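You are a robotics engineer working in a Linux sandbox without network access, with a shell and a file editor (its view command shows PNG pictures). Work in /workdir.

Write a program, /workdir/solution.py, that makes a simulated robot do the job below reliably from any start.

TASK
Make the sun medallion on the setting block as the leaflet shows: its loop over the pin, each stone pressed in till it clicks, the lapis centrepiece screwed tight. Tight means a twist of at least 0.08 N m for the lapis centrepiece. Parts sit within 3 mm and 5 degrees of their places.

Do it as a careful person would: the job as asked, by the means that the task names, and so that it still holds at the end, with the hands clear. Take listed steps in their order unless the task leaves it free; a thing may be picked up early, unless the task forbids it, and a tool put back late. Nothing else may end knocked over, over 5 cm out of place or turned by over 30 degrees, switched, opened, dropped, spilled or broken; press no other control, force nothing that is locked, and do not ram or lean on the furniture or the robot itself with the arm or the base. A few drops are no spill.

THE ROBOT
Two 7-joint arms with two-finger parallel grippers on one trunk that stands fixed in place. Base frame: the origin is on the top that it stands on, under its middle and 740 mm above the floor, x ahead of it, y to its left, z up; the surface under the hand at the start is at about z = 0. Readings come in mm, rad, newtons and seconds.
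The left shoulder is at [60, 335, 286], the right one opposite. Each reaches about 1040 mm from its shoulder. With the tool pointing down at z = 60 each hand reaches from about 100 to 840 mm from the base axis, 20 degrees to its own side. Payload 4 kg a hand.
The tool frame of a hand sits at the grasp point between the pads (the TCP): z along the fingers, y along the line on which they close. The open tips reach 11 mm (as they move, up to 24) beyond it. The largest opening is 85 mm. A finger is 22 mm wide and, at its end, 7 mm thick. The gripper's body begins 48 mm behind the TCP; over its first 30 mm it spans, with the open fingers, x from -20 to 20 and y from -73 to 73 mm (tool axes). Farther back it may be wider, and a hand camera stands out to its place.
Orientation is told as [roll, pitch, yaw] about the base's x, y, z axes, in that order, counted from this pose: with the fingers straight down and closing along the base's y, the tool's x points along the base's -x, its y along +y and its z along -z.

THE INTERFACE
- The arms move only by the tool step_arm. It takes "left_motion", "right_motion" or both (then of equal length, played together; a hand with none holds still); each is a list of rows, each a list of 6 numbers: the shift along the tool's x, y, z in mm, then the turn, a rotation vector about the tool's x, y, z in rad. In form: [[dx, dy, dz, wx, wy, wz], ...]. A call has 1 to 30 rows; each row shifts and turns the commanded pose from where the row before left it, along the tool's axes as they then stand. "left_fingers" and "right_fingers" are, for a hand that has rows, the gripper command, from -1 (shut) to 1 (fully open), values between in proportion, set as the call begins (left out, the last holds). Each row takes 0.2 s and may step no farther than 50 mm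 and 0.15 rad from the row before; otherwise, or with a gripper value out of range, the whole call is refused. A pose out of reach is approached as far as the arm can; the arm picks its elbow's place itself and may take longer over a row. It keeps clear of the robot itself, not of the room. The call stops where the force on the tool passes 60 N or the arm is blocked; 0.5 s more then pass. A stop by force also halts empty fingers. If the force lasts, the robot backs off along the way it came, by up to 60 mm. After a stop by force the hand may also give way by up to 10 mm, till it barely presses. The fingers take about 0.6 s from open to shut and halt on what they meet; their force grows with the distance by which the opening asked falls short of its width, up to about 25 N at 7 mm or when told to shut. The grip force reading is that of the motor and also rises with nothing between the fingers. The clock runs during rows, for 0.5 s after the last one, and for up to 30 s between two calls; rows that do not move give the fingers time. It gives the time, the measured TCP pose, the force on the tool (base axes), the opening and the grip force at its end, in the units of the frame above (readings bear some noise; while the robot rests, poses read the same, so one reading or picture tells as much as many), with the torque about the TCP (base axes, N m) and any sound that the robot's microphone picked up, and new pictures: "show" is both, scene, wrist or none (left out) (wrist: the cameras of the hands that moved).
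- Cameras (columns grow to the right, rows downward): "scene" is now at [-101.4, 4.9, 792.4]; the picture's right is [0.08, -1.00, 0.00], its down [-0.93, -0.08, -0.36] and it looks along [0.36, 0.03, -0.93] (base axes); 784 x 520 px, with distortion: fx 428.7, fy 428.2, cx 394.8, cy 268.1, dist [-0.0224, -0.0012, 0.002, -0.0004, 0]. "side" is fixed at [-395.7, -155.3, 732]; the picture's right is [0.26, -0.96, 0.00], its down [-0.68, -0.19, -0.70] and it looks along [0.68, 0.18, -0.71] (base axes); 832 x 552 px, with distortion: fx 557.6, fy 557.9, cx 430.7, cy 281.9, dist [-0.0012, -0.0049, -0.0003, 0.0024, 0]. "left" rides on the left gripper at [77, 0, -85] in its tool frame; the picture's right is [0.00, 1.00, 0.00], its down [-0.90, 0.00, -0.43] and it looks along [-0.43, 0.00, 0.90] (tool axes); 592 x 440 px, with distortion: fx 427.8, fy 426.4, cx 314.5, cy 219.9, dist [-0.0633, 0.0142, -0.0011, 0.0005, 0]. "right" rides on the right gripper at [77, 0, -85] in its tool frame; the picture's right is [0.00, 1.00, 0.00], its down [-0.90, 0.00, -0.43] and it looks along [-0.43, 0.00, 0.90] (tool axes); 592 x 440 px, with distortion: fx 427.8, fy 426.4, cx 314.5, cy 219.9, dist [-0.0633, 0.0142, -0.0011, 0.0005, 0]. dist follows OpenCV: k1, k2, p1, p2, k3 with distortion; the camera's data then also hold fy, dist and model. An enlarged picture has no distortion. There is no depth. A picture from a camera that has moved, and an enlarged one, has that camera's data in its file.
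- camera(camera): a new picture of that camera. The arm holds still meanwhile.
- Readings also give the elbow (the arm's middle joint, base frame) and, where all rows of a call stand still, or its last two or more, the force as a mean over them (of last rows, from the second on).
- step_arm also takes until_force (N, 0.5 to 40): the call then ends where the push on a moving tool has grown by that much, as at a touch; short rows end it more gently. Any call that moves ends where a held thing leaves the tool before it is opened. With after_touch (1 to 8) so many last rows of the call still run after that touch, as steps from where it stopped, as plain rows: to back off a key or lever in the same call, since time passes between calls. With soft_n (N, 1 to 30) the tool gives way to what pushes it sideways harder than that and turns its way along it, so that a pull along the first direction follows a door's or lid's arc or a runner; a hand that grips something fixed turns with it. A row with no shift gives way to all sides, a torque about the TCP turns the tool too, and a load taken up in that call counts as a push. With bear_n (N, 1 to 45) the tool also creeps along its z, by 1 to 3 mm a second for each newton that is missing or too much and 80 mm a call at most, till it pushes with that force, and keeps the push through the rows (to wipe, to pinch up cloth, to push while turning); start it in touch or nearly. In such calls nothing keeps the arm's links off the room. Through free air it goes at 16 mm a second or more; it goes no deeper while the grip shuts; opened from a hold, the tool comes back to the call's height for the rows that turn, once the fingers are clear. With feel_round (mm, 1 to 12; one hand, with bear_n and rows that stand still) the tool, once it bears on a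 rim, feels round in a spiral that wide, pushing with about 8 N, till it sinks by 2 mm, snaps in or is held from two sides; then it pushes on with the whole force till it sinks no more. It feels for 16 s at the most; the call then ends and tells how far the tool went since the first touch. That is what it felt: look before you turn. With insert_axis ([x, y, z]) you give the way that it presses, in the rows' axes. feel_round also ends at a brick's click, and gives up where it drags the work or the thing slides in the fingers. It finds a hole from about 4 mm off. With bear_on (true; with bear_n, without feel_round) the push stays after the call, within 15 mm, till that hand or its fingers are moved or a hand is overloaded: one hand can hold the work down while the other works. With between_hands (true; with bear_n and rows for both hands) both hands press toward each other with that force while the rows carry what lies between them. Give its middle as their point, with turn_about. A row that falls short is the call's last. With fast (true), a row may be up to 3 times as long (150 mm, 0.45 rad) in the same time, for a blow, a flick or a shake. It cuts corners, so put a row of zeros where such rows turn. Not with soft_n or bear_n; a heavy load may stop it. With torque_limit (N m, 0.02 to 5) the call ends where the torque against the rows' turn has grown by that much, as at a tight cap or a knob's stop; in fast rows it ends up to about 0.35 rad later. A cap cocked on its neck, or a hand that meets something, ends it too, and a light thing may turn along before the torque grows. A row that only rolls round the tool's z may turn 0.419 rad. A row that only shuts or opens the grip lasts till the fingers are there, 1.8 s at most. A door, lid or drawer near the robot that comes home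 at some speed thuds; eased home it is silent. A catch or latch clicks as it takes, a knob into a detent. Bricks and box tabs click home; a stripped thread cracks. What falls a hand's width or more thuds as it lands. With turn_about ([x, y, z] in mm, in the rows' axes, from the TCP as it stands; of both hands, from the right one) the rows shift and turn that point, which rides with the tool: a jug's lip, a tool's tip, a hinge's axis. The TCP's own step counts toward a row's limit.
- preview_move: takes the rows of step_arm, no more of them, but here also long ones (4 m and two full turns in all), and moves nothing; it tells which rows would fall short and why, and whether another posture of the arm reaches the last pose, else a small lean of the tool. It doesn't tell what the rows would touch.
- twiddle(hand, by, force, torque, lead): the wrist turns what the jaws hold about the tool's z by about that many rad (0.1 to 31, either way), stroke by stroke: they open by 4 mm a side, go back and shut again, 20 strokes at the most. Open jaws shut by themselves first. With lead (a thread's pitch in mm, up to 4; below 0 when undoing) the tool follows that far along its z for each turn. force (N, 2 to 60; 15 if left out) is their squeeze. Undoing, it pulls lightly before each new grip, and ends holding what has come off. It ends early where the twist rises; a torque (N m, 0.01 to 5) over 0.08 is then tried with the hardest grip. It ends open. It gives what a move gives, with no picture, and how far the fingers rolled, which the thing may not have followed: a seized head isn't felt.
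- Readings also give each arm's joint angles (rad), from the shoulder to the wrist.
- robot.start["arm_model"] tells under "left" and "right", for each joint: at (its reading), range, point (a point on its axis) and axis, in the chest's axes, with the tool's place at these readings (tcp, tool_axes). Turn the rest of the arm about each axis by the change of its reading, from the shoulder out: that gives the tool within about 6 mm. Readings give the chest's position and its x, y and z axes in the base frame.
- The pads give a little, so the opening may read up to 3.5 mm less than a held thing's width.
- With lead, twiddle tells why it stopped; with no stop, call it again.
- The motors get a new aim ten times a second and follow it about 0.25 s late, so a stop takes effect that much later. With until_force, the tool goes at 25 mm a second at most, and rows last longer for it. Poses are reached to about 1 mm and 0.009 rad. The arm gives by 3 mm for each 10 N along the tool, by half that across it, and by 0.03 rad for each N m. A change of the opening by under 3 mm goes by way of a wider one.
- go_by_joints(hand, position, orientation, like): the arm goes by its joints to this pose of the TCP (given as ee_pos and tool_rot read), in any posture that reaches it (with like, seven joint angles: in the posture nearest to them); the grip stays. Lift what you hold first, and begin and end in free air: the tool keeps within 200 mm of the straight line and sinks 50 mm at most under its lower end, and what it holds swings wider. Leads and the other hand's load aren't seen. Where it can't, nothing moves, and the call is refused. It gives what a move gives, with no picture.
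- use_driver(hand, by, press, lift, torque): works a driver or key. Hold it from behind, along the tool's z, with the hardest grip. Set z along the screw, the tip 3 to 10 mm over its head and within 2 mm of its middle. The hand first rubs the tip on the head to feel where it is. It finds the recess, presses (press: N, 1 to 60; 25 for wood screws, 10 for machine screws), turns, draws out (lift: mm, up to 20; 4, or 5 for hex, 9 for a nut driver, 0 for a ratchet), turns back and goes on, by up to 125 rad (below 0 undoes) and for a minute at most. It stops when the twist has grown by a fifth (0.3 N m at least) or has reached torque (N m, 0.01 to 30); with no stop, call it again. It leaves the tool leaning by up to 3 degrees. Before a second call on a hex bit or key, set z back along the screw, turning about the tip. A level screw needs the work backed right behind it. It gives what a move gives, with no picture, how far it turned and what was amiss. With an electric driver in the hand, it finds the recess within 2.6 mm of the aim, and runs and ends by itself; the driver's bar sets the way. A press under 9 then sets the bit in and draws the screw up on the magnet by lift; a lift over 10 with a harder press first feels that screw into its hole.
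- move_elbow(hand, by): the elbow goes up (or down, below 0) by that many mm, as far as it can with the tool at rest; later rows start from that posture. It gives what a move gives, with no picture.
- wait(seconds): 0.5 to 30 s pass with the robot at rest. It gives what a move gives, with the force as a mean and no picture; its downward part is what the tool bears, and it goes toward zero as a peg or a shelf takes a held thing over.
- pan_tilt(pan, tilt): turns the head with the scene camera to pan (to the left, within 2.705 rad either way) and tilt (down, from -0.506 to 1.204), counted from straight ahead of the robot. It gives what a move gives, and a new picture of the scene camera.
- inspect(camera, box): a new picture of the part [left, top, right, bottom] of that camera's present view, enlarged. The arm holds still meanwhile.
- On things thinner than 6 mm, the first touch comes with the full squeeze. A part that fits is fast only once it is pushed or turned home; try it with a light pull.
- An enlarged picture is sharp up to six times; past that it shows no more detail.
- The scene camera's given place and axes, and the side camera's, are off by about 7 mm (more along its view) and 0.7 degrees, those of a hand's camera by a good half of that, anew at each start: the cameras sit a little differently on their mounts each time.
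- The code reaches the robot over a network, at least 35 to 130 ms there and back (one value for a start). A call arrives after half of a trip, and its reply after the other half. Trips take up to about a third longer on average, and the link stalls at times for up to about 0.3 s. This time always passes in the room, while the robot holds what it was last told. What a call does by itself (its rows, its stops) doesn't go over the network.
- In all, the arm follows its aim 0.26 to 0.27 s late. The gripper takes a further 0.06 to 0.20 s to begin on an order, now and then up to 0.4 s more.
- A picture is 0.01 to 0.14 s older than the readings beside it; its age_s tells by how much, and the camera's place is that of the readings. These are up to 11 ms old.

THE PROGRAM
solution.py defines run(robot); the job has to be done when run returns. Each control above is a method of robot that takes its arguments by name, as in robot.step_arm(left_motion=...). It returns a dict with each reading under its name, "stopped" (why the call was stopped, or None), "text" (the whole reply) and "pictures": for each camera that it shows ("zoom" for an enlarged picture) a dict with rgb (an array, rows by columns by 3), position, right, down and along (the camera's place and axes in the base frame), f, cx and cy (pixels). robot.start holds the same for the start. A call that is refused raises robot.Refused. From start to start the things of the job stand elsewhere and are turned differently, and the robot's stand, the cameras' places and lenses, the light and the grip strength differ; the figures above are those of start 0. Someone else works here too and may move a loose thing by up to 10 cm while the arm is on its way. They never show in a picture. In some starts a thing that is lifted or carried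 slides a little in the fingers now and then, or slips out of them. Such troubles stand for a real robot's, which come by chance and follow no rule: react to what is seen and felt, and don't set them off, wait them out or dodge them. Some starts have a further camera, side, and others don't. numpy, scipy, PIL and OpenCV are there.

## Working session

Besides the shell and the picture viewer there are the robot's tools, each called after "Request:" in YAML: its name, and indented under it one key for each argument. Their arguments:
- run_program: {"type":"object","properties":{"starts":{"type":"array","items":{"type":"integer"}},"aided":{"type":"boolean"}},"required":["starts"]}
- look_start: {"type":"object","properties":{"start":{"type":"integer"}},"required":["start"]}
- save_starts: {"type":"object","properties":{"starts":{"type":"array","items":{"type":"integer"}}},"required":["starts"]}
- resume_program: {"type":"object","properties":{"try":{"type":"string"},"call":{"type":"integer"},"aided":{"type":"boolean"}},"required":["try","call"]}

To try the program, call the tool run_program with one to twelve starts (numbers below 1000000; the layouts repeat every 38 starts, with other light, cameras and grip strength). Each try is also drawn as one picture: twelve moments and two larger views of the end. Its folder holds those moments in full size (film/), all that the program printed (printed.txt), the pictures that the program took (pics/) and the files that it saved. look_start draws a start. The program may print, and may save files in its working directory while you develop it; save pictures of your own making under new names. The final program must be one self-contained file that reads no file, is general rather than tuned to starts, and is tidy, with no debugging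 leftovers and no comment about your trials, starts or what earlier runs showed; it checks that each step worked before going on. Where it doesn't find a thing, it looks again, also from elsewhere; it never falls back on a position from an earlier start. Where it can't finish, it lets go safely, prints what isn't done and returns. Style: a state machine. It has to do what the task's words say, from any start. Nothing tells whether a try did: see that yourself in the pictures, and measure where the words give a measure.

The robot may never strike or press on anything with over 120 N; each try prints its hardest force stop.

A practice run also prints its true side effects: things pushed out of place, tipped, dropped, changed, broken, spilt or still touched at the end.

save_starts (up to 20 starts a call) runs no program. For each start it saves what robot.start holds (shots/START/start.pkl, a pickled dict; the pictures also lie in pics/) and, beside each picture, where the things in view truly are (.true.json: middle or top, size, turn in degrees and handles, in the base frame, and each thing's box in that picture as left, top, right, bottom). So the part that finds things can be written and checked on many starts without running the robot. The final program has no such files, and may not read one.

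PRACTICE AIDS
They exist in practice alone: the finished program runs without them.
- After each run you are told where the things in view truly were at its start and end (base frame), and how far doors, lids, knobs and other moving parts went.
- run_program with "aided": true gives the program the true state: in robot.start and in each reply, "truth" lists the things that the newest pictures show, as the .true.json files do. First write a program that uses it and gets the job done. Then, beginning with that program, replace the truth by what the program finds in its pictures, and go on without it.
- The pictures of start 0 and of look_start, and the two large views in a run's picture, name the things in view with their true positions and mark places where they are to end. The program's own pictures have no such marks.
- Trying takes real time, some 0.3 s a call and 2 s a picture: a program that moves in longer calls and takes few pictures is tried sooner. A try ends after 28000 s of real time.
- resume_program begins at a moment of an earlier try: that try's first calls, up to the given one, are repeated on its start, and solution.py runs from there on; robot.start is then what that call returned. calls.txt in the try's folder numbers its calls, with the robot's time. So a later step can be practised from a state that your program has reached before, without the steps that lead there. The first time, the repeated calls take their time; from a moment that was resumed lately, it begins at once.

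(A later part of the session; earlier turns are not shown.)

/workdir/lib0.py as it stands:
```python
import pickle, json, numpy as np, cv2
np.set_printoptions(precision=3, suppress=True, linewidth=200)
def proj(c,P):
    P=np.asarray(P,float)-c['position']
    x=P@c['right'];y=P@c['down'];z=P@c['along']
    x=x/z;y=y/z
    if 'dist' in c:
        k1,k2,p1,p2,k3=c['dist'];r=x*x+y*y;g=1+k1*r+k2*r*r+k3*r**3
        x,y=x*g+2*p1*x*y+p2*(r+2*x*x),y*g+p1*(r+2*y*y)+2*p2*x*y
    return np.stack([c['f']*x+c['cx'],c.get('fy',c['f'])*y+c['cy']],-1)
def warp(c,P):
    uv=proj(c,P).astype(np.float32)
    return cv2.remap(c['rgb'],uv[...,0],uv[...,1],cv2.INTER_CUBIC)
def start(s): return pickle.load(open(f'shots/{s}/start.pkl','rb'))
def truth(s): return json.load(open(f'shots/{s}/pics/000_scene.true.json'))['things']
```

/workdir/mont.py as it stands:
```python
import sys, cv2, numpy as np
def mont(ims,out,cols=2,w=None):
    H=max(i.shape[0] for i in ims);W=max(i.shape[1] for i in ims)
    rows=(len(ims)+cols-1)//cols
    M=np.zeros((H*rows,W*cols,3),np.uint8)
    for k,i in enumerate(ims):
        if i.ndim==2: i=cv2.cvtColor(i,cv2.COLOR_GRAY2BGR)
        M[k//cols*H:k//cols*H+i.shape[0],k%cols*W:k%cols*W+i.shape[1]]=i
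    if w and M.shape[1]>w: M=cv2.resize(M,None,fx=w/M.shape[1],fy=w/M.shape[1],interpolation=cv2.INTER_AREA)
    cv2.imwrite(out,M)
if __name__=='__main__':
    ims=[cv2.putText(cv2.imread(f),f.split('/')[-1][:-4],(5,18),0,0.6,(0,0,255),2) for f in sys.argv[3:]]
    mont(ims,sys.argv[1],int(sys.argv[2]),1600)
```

```bash
cd /workdir; d=$(ls -d runs/* | tail -1); cut -c1-420 $d/printed.txt | head -42; python3 mont.py v/c.png 2 $(ls $d/pics/*.png | grep -v 000_)  $d/pics/000_side.png
```

```text
J t4.4 p[ 219.9 -280.3  320. ] e[-0.1 -0.3  0. ] r[ 0.     0.    -0.002] F[0.2, -0.3, 0.4] T[0.0, -0.03, -0.01] g85.1/0.0  
     dq [-0.001 -0.002  0.001  0.001  0.001  0.001 -0.001] q [ 0.43 -0.35  0.08  2.09  0.03  1.4   1.18]
J t9.5 p[220.  280.1 320.3] e[0.  0.1 0.3] r[0. 0. 0.] F[-0.4, -0.4, -0.1] T[0.02, 0.01, 0.05] g85.1/0.0  
     dq [-0.003  0.001 -0.001 -0.002  0.     0.001  0.   ] q [ 0.43 -0.35  0.08  2.09  0.03  1.4   1.18]
9, 0.084, 2.086, 0.03, 1.405, 1.183]
right_elbow: [-69.0, -393.8, 683.3]
chest position: [0.0, -0.0, 285.9]
chest axes: [[1.0, 0.0, 0.0], [0.0, 1.0, 0.0], [0.0, 0.0, 1.0]]
head pan, tilt: [0.0, 1.201]
J t12.9 p[299.7 149.9 199.3] e[-0.3 -0.1 -0.7] r[0.002 0.002 0.   ] F[-0.4, -0.2, -0.1] T[0.0, -0.03, -0.02] g85.1/0.1  
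     dq [-0.057  0.005 -0.066 -0.003  0.012  0.002 -0.015] q [ 0.67  0.12  0.03  2.11 -0.01  0.91  0.91]
J t22.3 p[300.2 150.4 199.7] e[ 0.2  0.4 -0.3] r[-0.    -0.004 -0.003] F[-1.0, -0.3, 0.9] T[0.0, -0.02, -0.01] g85.1/0.0  
     dq [ 0.022 -0.002  0.025  0.004 -0.002 -0.004  0.008] q [ 0.67  0.12  0.03  2.11 -0.01  0.91 -2.09]
J t36.3 p[299.7 150.1 199.7] e[-0.3  0.1 -0.3] r[ 0.002 -0.004  0.002] F[0.8, 0.6, -0.4] T[-0.03, 0.02, 0.0] g85.1/0.1  
     dq [-0.061  0.002 -0.071 -0.001  0.015 -0.002 -0.022] q [ 0.67  0.12  0.03  2.11 -0.01  0.91  2.51]
wait t37.9 p[299.8 150.1 199.8] e[-0.2  0.1 -0.2] r[ 0.002 -0.004  0.002] F[0.3, -0.5, 0.6] T[0.03, 0.0, -0.02] g85.1/0.2  
 t39.2 p[300.7 150.3 150.9] e[0.7 0.3 0.9] r[ 0.002 -0.004  0.002] F[0.0, -0.1, 0.4] T[0.04, -0.03, 0.01] g85.1/0.0  
REFUSED  [330, 0, 330] [0.  1.3 0. ] [ 0.594  1.015  0.192  0.869 -0.846  2.423  2.473] [0.] it found no way there; nothing moved
J t44.7 p[299.9 149.8 299.8] e[-0.1 -0.2 -0.2] r[ 0.    -0.003 -0.005] F[0.7, 0.4, -0.4] T[-0.01, -0.04, -0.03] g85.1/0.0  
     dq [ 0.02  -0.001  0.015  0.003  0.003 -0.004  0.001] q [0.68 0.   0.04 1.88 0.   1.26 0.9 ]
J t53.5 p[ -0.  149.8 200. ] e[-0.  -0.2  0. ] r[-0.003 -0.006 -0.005] F[0.0, 0.1, 0.0] T[0.0, -0.02, 0.01] g85.1/0.1  
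     dq [-0.079  0.002 -0.075 -0.001 -0.007 -0.001  0.014] q [ 1.98 -0.14  0.08  2.37  0.01  0.91 -1.91]
REFUSED  [0, 150, 200] [ 0.001 -0.5   -1.574] [ 2.747 -0.441  0.053  2.68   0.686  0.796  1.554] [0.] it found no way there; nothing moved
J t55.4 p[-100.7  100.1  130.3] e[-0.7  0.1  0.3] r[ 0.001 -0.003 -0.005] F[-0.7, -0.3, -0.5] T[-0.03, -0.02, 0.0] g85.1/0.0  
     dq [-0.035  0.003 -0.046 -0.007  0.019  0.007 -0.02 ] q [ 2.19  0.23  0.02  2.29 -0.01  0.62 -2.16]
PREV [-100, -100, 130] left hand would fall short: row 4, 5, 6, 7, 8, 9, 10, 11, 12, 13, 14, 15, 16, 17, 18, 19, 20, 21 (row 4: the arm would meet the robot's body; short by 6.0 mm and 0.0 rad; another posture of the arm reaches the last pose)
dict_keys(['stopped', 'text', 'left hand would fall short', 'pictures'])
J t57.3 p[-99.7 100.2  39.7] e[ 0.3  0.2 -0.3] r[ 0.001 -0.002 -0.003] F[-0.7, 0.1, -0.6] T[-0.03, 0.01, -0.04] g85.1/0.1  
     dq [-0.001  0.002  0.    -0.001  0.     0.003  0.005] q [ 2.16  0.5  -0.01  2.39  0.02  0.25 -2.2 ]
PREV [-100, -100, 40] left hand would fall short: row 5, 6, 7, 8, 9, 10, 11, 12, 13, 14, 15, 16, 17, 18, 19, 20, 21 (row 5: the arm would meet the robot's body; short by 9.0 mm and 0.0 rad; another posture of the arm reaches the last pose)
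PREV [100, 100, 40] left hand would fall short: row 7, 8, 9, 10, 11, 12, 13, 14, 15, 16, 17, 18, 19, 20, 21 (row 7: the arm would meet the robot's body; short by 5.0 mm and 0.0 rad; another posture of the arm reaches the last pose)
PREV [0, 0, 40] left hand would fall short: row 6, 7, 8, 9, 10, 11, 12, 13, 14, 15 (row 6: the arm would meet the robot's body; short by 5.0 mm and 0.0 rad; no clear posture reaches the last pose from here)
J t59.3 p[  0.2 100.3 129.9] e[ 0.2  0.3 -0.1] r[0.002 0.    0.003] F[0.4, -0.4, 0.1] T[0.02, 0.0, 0.0] g85.1/0.1  
     dq [-0.019  0.002 -0.022 -0.002  0.006  0.001 -0.011] q [ 1.85  0.15  0.03  2.4  -0.01  0.58 -1.81]
PREV [0, 0, 130] left hand would fall short: row 2, 3, 4, 5, 6, 7, 8, 9, 10, 11 (row 2: the arm would meet the robot's body; short by 9.0 mm and 0.0 rad; no clear posture reaches the last pose from here; it does with the tool turned by [-0.367, 0.367, 0.0] rad about the base axes)
J t61.8 p[150.3  50.4 130. ] e[0.3 0.4 0. ] r[0.002 0.    0.003] F[-1.4, -0.4, 0.9] T[0.0, 0.02, -0.03] g85.1/0.1  
     dq [ 0.031 -0.     0.037 -0.    -0.013  0.004  0.011] q [ 1.27  0.26  0.01  2.25 -0.01  0.63 -1.25]
J t63.0 p[200.    0.2 129.7] e[ 0.   0.2 -0.3] r[0.003 0.    0.003] F[0.4, -0.5, 0.2] T[-0.05, -0.02, -0.01] g85.1/0.2  
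     dq [ 0.007  0.001  0.008 -0.002 -0.002  0.003 -0.001] q [ 1.17  0.37  0.01  2.06 -0.    0.71 -1.16]
PREV [0, 0, 130] left hand would fall short: row 17, 18, 19, 20, 21 (row 17: the arm would meet the robot's body; short by 5.0 mm and 0.0 rad; no clear posture reaches the last pose from here; it does with the tool turned by [-0.367, 0.367, 0.0] rad about the base axes)
J t64.7 p[200.2   0.1  39.7] e[ 0.2  0.1 -0.3] r[ 0.002 -0.002  0.003] F[0.0, 0.2, 0.3] T[0.03, 0.02, 0.02] g85.1/0.0  
     dq [ 0.016  0.002  0.02  -0.    -0.021  0.002  0.017] q [ 1.16  0.58 -0.01  2.14  0.01  0.42 -1.18]
```

View /workdir/v/c.png

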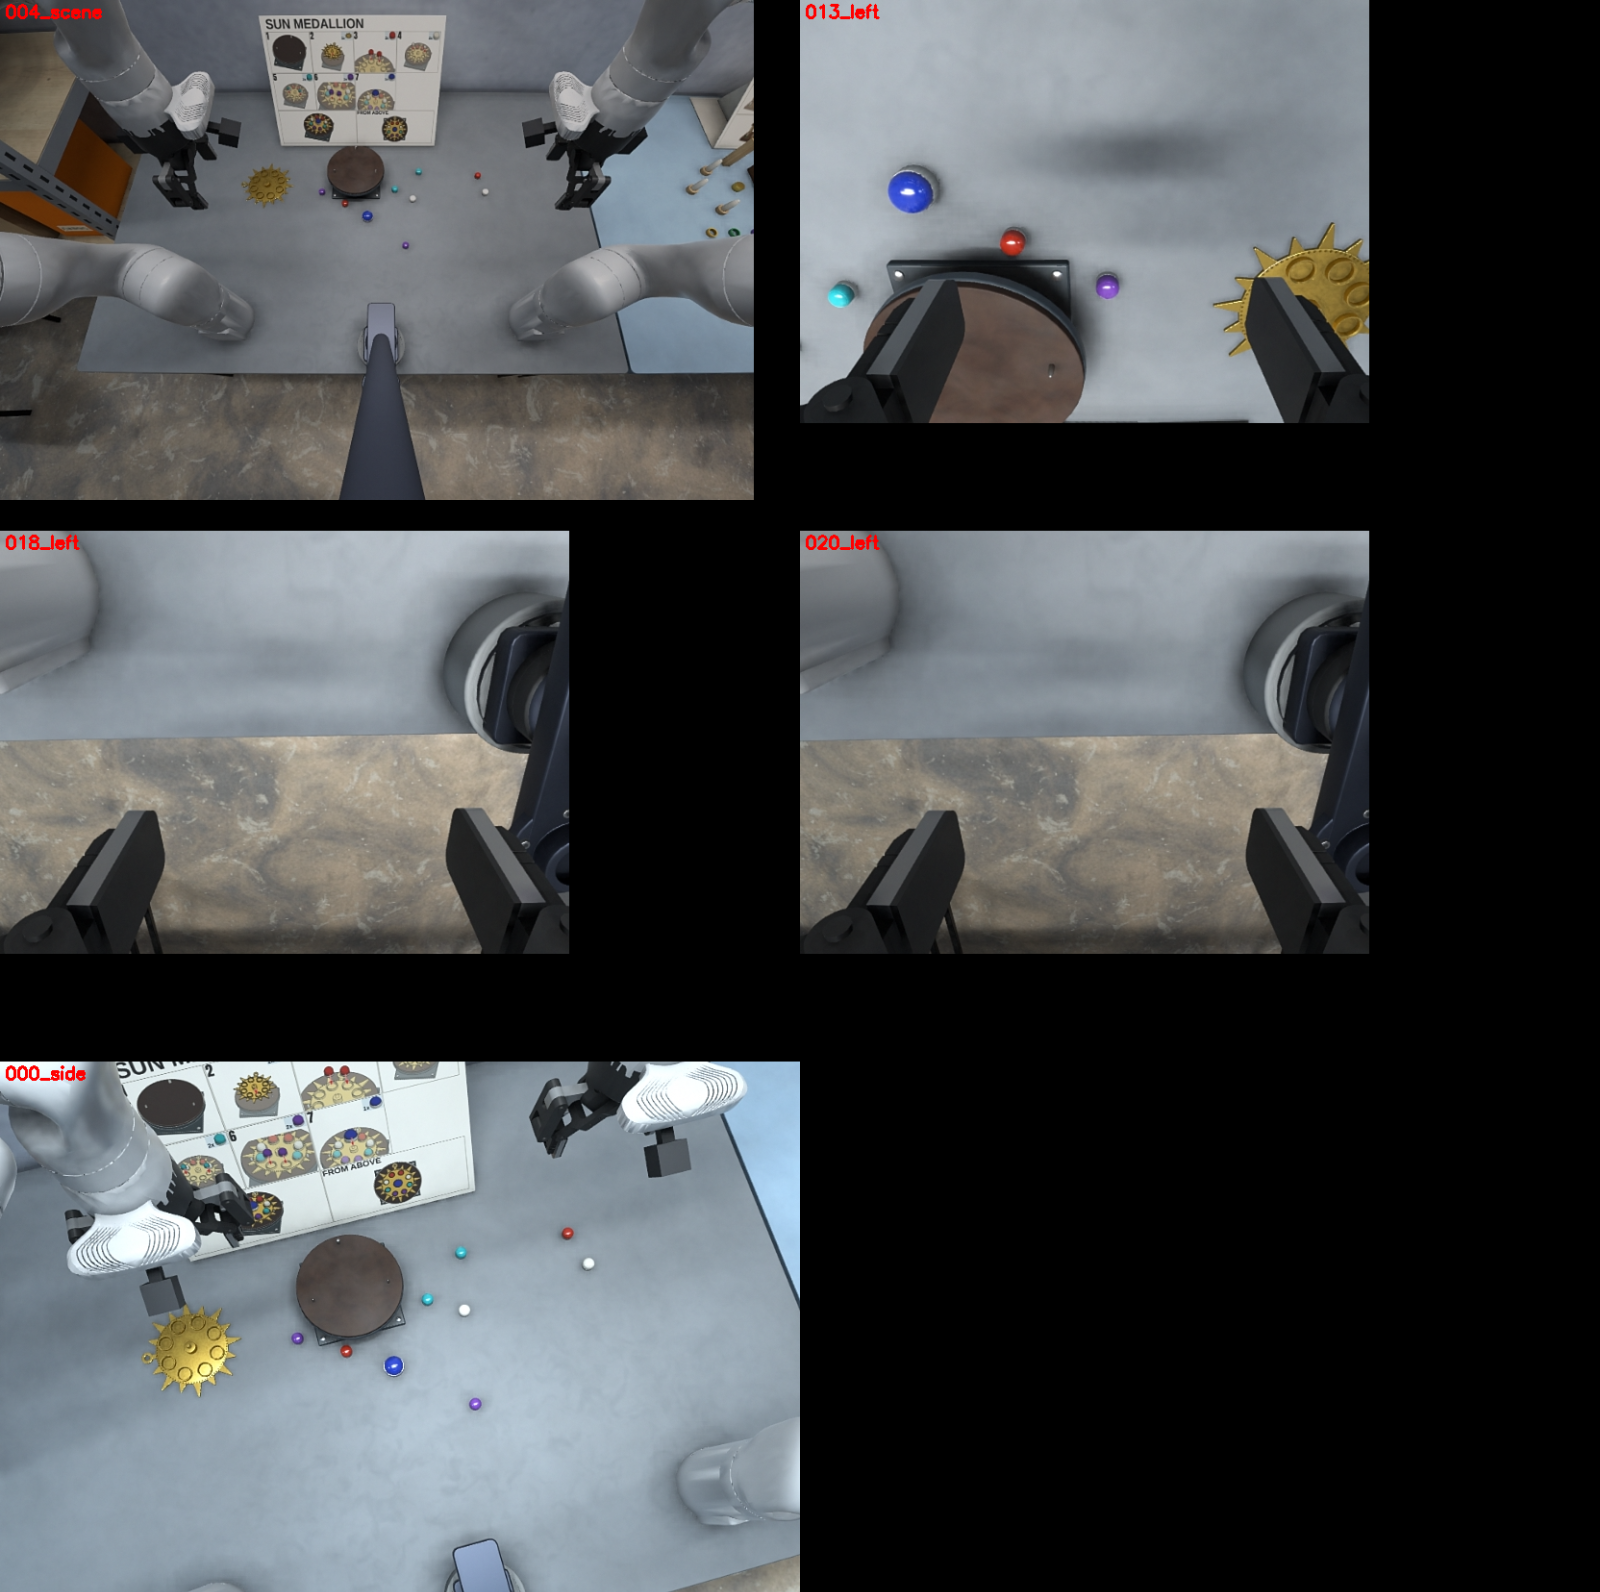

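```bash
cd /workdir; cat > t8.py <<'E'
from lib0 import *
from mont import mont
ims=[]
cand=[]
for s in range(40):
    c=start(s)['pictures']['side'];uv=proj(c,[[0,0,0],[0,0,300]])
    if (uv>20).all() and (uv<[810,540]).all(): cand.append((c['position'][1],s,c['position']))
cand.sort(key=lambda t:t[0]);print([(s,p.round().tolist()) for _,s,p in cand])
for _,s,_ in cand[:2]+cand[-1:]:
    c=start(s)['pictures']['side']
    x,z=np.meshgrid(np.arange(-260,140,1.),np.arange(560,-40,-1.))
    im=warp(c,np.dstack([x,0*x,z]))[:,:,::-1].copy()
    for g in range(-250,140,50): cv2.line(im,(g+260,0),(g+260,600),(0,0,255) if g==0 else (0,200,0))
    for g in range(0,560,100): cv2.line(im,(0,560-g),(400,560-g),(0,200,0))
    ims.append(im)
mont(ims,'v/c.png',3)
E
python3 t8.py
```

```text
[(32, [61.0, -803.0, 612.0]), (33, [404.0, -728.0, 648.0]), (22, [83.0, -722.0, 624.0]), (36, [142.0, -706.0, 891.0]), (1, [294.0, -698.0, 695.0]), (5, [338.0, -677.0, 690.0]), (39, [83.0, -663.0, 725.0]), (13, [287.0, -632.0, 759.0]), (14, [322.0, -630.0, 609.0]), (31, [386.0, -573.0, 736.0]), (37, [448.0, -547.0, 629.0]), (17, [-260.0, -546.0, 758.0]), (28, [-4.0, -514.0, 925.0]), (2, [405.0, -505.0, 830.0]), (19, [-145.0, -469.0, 812.0]), (6, [-450.0, -442.0, 656.0]), (26, [4.0, -394.0, 822.0]), (23, [-74.0, -386.0, 871.0]), (4, [-335.0, -342.0, 743.0]), (35, [-467.0, -299.0, 662.0]), (20, [-222.0, -188.0, 805.0]), (25, [-391.0, -175.0, 726.0]), (0, [-396.0, -155.0, 732.0]), (38, [-395.0, -121.0, 761.0]), (3, [-415.0, -67.0, 722.0]), (29, [-468.0, -4.0, 707.0]), (21, [-346.0, 471.0, 624.0]), (18, [-65.0, 495.0, 914.0]), (7, [464.0, 527.0, 793.0]), (30, [549.0, 554.0, 813.0])]
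```

View /workdir/v/c.png

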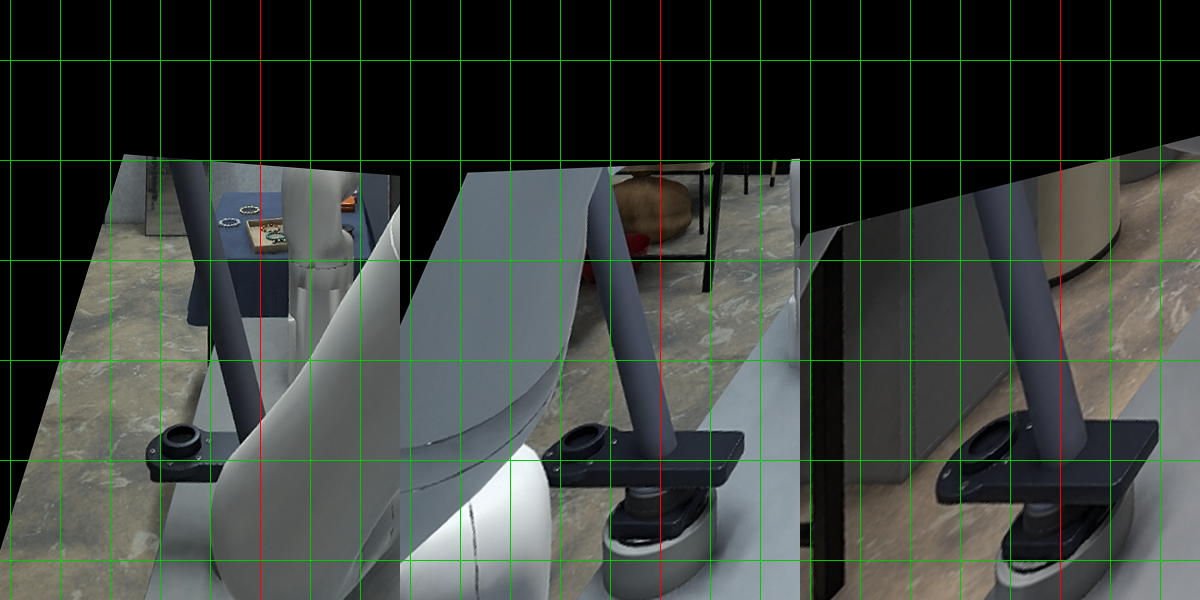

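```bash
cd /workdir; cat > t9.py <<'E'
from lib0 import *
import collections
S=collections.defaultdict(list)
for s in range(40):
    d=start(s)
    for cam,c in d['pictures'].items():
        T=json.load(open(f'shots/{s}/pics/000_{cam}.true.json'))['things']
        im=c['rgb'].astype(float)
        for t in T:
            if 'box' not in t or t['name']=='leaflet': continue
            l,tp,r,b=t['box'];u,v=(l+r)//2,(tp+b)//2;w=max(r-l,b-tp)
            if min(u,v)<w or u>im.shape[1]-w or v>im.shape[0]-w: continue
            k=max(1,w//4)
            fg=np.median(im[v-k:v+k+1,u-k:u+k+1].reshape(-1,3),0);bg=np.median(im[v-w:v+w+1,u-w:u+w+1].reshape(-1,3),0)
            L=np.log((fg+10)/(bg+10))
            S[t['name'],cam in('left','right')].append([L[0]-L[1],L[2]-L[1],L.mean(),*np.log(bg[[0,2]]/bg[1]),bg[1]])
for k in sorted(S):
    a=np.array(S[k]);print(k,len(a),' | '.join(str(np.percentile(a[:,i],[3,50,97]).round(2)) for i in range(6)))
for s in range(0,40):
    d=start(s);print(s,np.round(d['left_joint angles'],1),np.round(d['right_joint angles'],1)) if max(abs(np.array(d['left_joint angles'])[[0,2,4]]).max(),abs(np.array(d['right_joint angles'])[[0,2,4]]).max())>1.25 else 0
E
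python3 t9.py
```

```text
('amethyst stone', False) 158 [0.24 0.39 0.46] | [0.44 0.63 0.73] | [-0.53 -0.29 -0.03] | [-0.08 -0.04  0.03] | [0.01 0.05 0.14] | [112.13 148.5  177.  ]
('amethyst stone', True) 24 [0.36 0.42 0.46] | [0.56 0.67 0.71] | [-0.26 -0.16 -0.05] | [-0.11 -0.04  0.02] | [0.03 0.06 0.14] | [104.76 143.   175.17]
('brass sun plate', False) 75 [0.09 0.2  0.23] | [-0.78 -0.73 -0.35] | [-0.54 -0.36  0.28] | [-0.09 -0.04  0.02] | [-0.02  0.04  0.09] | [ 99.22 133.   158.78]
('brass sun plate', True) 2 [0.18 0.19 0.2 ] | [-0.74 -0.71 -0.68] | [-0.13 -0.01  0.11] | [-0.03 -0.01  0.01] | [-0.01 -0.    0.01] | [137.09 138.5  139.91]
('carnelian stone', False) 153 [0.53 0.89 1.07] | [-0.26 -0.18 -0.08] | [-0.79 -0.53 -0.25] | [-0.07 -0.02  0.14] | [-0.01  0.03  0.09] | [ 97. 146. 175.]
('carnelian stone', True) 30 [0.89 0.99 1.03] | [-0.26 -0.2  -0.17] | [-0.55 -0.45 -0.33] | [-0.09 -0.03  0.04] | [-0.01  0.03  0.08] | [107.83 145.   167.26]
('howlite stone', False) 154 [0.01 0.04 0.05] | [-0.07 -0.05 -0.02] | [0.17 0.39 0.52] | [-0.1  -0.04  0.01] | [-0.01  0.03  0.09] | [106.59 150.5  177.41]
('howlite stone', True) 27 [-0.    0.04  0.05] | [-0.07 -0.05 -0.04] | [0.38 0.47 0.55] | [-0.11 -0.05  0.01] | [-0.01  0.03  0.06] | [112.14 142.   166.66]
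('lapis centrepiece', False) 75 [-0.29 -0.22 -0.15] | [0.58 0.78 0.86] | [-0.66 -0.54 -0.41] | [-0.09 -0.05 -0.  ] | [0.02 0.06 0.15] | [110.88 150.   169.12]
('lapis centrepiece', True) 12 [-0.28 -0.24 -0.07] | [0.66 0.81 0.88] | [-0.56 -0.47 -0.29] | [-0.07 -0.04 -0.01] | [0.02 0.06 0.21] | [ 99.3  141.   166.35]
('turquoise stone', False) 154 [-0.97 -0.78 -0.51] | [0.   0.01 0.03] | [-0.31 -0.11  0.12] | [-0.28 -0.07 -0.01] | [-0.01  0.03  0.08] | [117.59 147.5  178.41]
('turquoise stone', True) 35 [-0.98 -0.91 -0.72] | [0.01 0.02 0.02] | [-0.17 -0.06 -0.  ] | [-0.19 -0.07 -0.02] | [0.   0.04 0.08] | [123.04 146.   163.96]
2 [ 2.3 -0.6  1.4  1.7  0.6  1.6  2.2] [ 0.2  0.4 -0.5  1.5  0.2  1.3  2.4]
5 [ 0.1  0.3 -0.4  1.5  0.1  1.3  2.6] [-0.6  0.3 -1.3  1.6  0.3  1.5  2.5]
8 [ 2.1 -0.7  1.3  1.7  0.7  1.6  2.3] [ 0.2  0.4 -0.5  1.5  0.2  1.3  2.4]
9 [-0.9  0.6 -1.4  1.7  0.6  1.4  2.5] [ 0.4  0.4 -0.3  1.3  0.1  1.5  2.5]
10 [-0.1  0.2 -0.5  1.6  0.1  1.4  2.7] [-0.5  0.4 -1.3  1.5  0.4  1.5  2.4]
12 [ 2.  -0.8  1.4  1.7  0.8  1.6  2.5] [ 0.7  0.3 -0.1  1.4  0.   1.4  2.4]
13 [ 0.4  0.2 -0.4  1.5  0.1  1.4  2.4] [-0.8  0.5 -1.4  1.5  0.5  1.6  2.5]
15 [-0.6  0.5 -1.4  1.6  0.5  1.5  2.3] [-0.6  0.4 -1.3  1.6  0.4  1.5  2.4]
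16 [-2.3 -0.6 -1.2  1.7 -0.6  1.7 -2.1] [ 0.8  0.4 -0.   1.3  0.   1.4  2.3]
26 [-0.2  0.4 -0.9  1.5  0.3  1.4  2.4] [ 2.  -0.5  1.2  1.7  0.5  1.6  2.3]
27 [ 1.9 -0.7  1.2  1.8  0.7  1.6  2.4] [ 0.9  0.4  0.   1.3 -0.   1.5  2.3]
28 [ 0.3  0.2 -0.4  1.5  0.1  1.5  2.5] [-0.7  0.6 -1.4  1.4  0.6  1.6  2.4]
30 [-0.   0.4 -0.6  1.6  0.2  1.2  2.5] [-0.6  0.5 -1.3  1.4  0.5  1.6  2.5]
32 [ 0.5  0.2 -0.2  1.5  0.1  1.5  2.4] [-0.6  0.6 -1.3  1.6  0.6  1.4  2.5]
33 [-0.1  0.4 -0.8  1.6  0.3  1.3  2.4] [-0.8  0.6 -1.5  1.5  0.6  1.6  2.4]
34 [-0.7  0.6 -1.3  1.7  0.6  1.3  2.5] [ 0.   0.4 -0.7  1.5  0.3  1.4  2.4]
38 [-0.6  0.4 -1.3  1.6  0.4  1.5  2.3] [-0.   0.4 -0.7  1.5  0.2  1.3  2.4]
```

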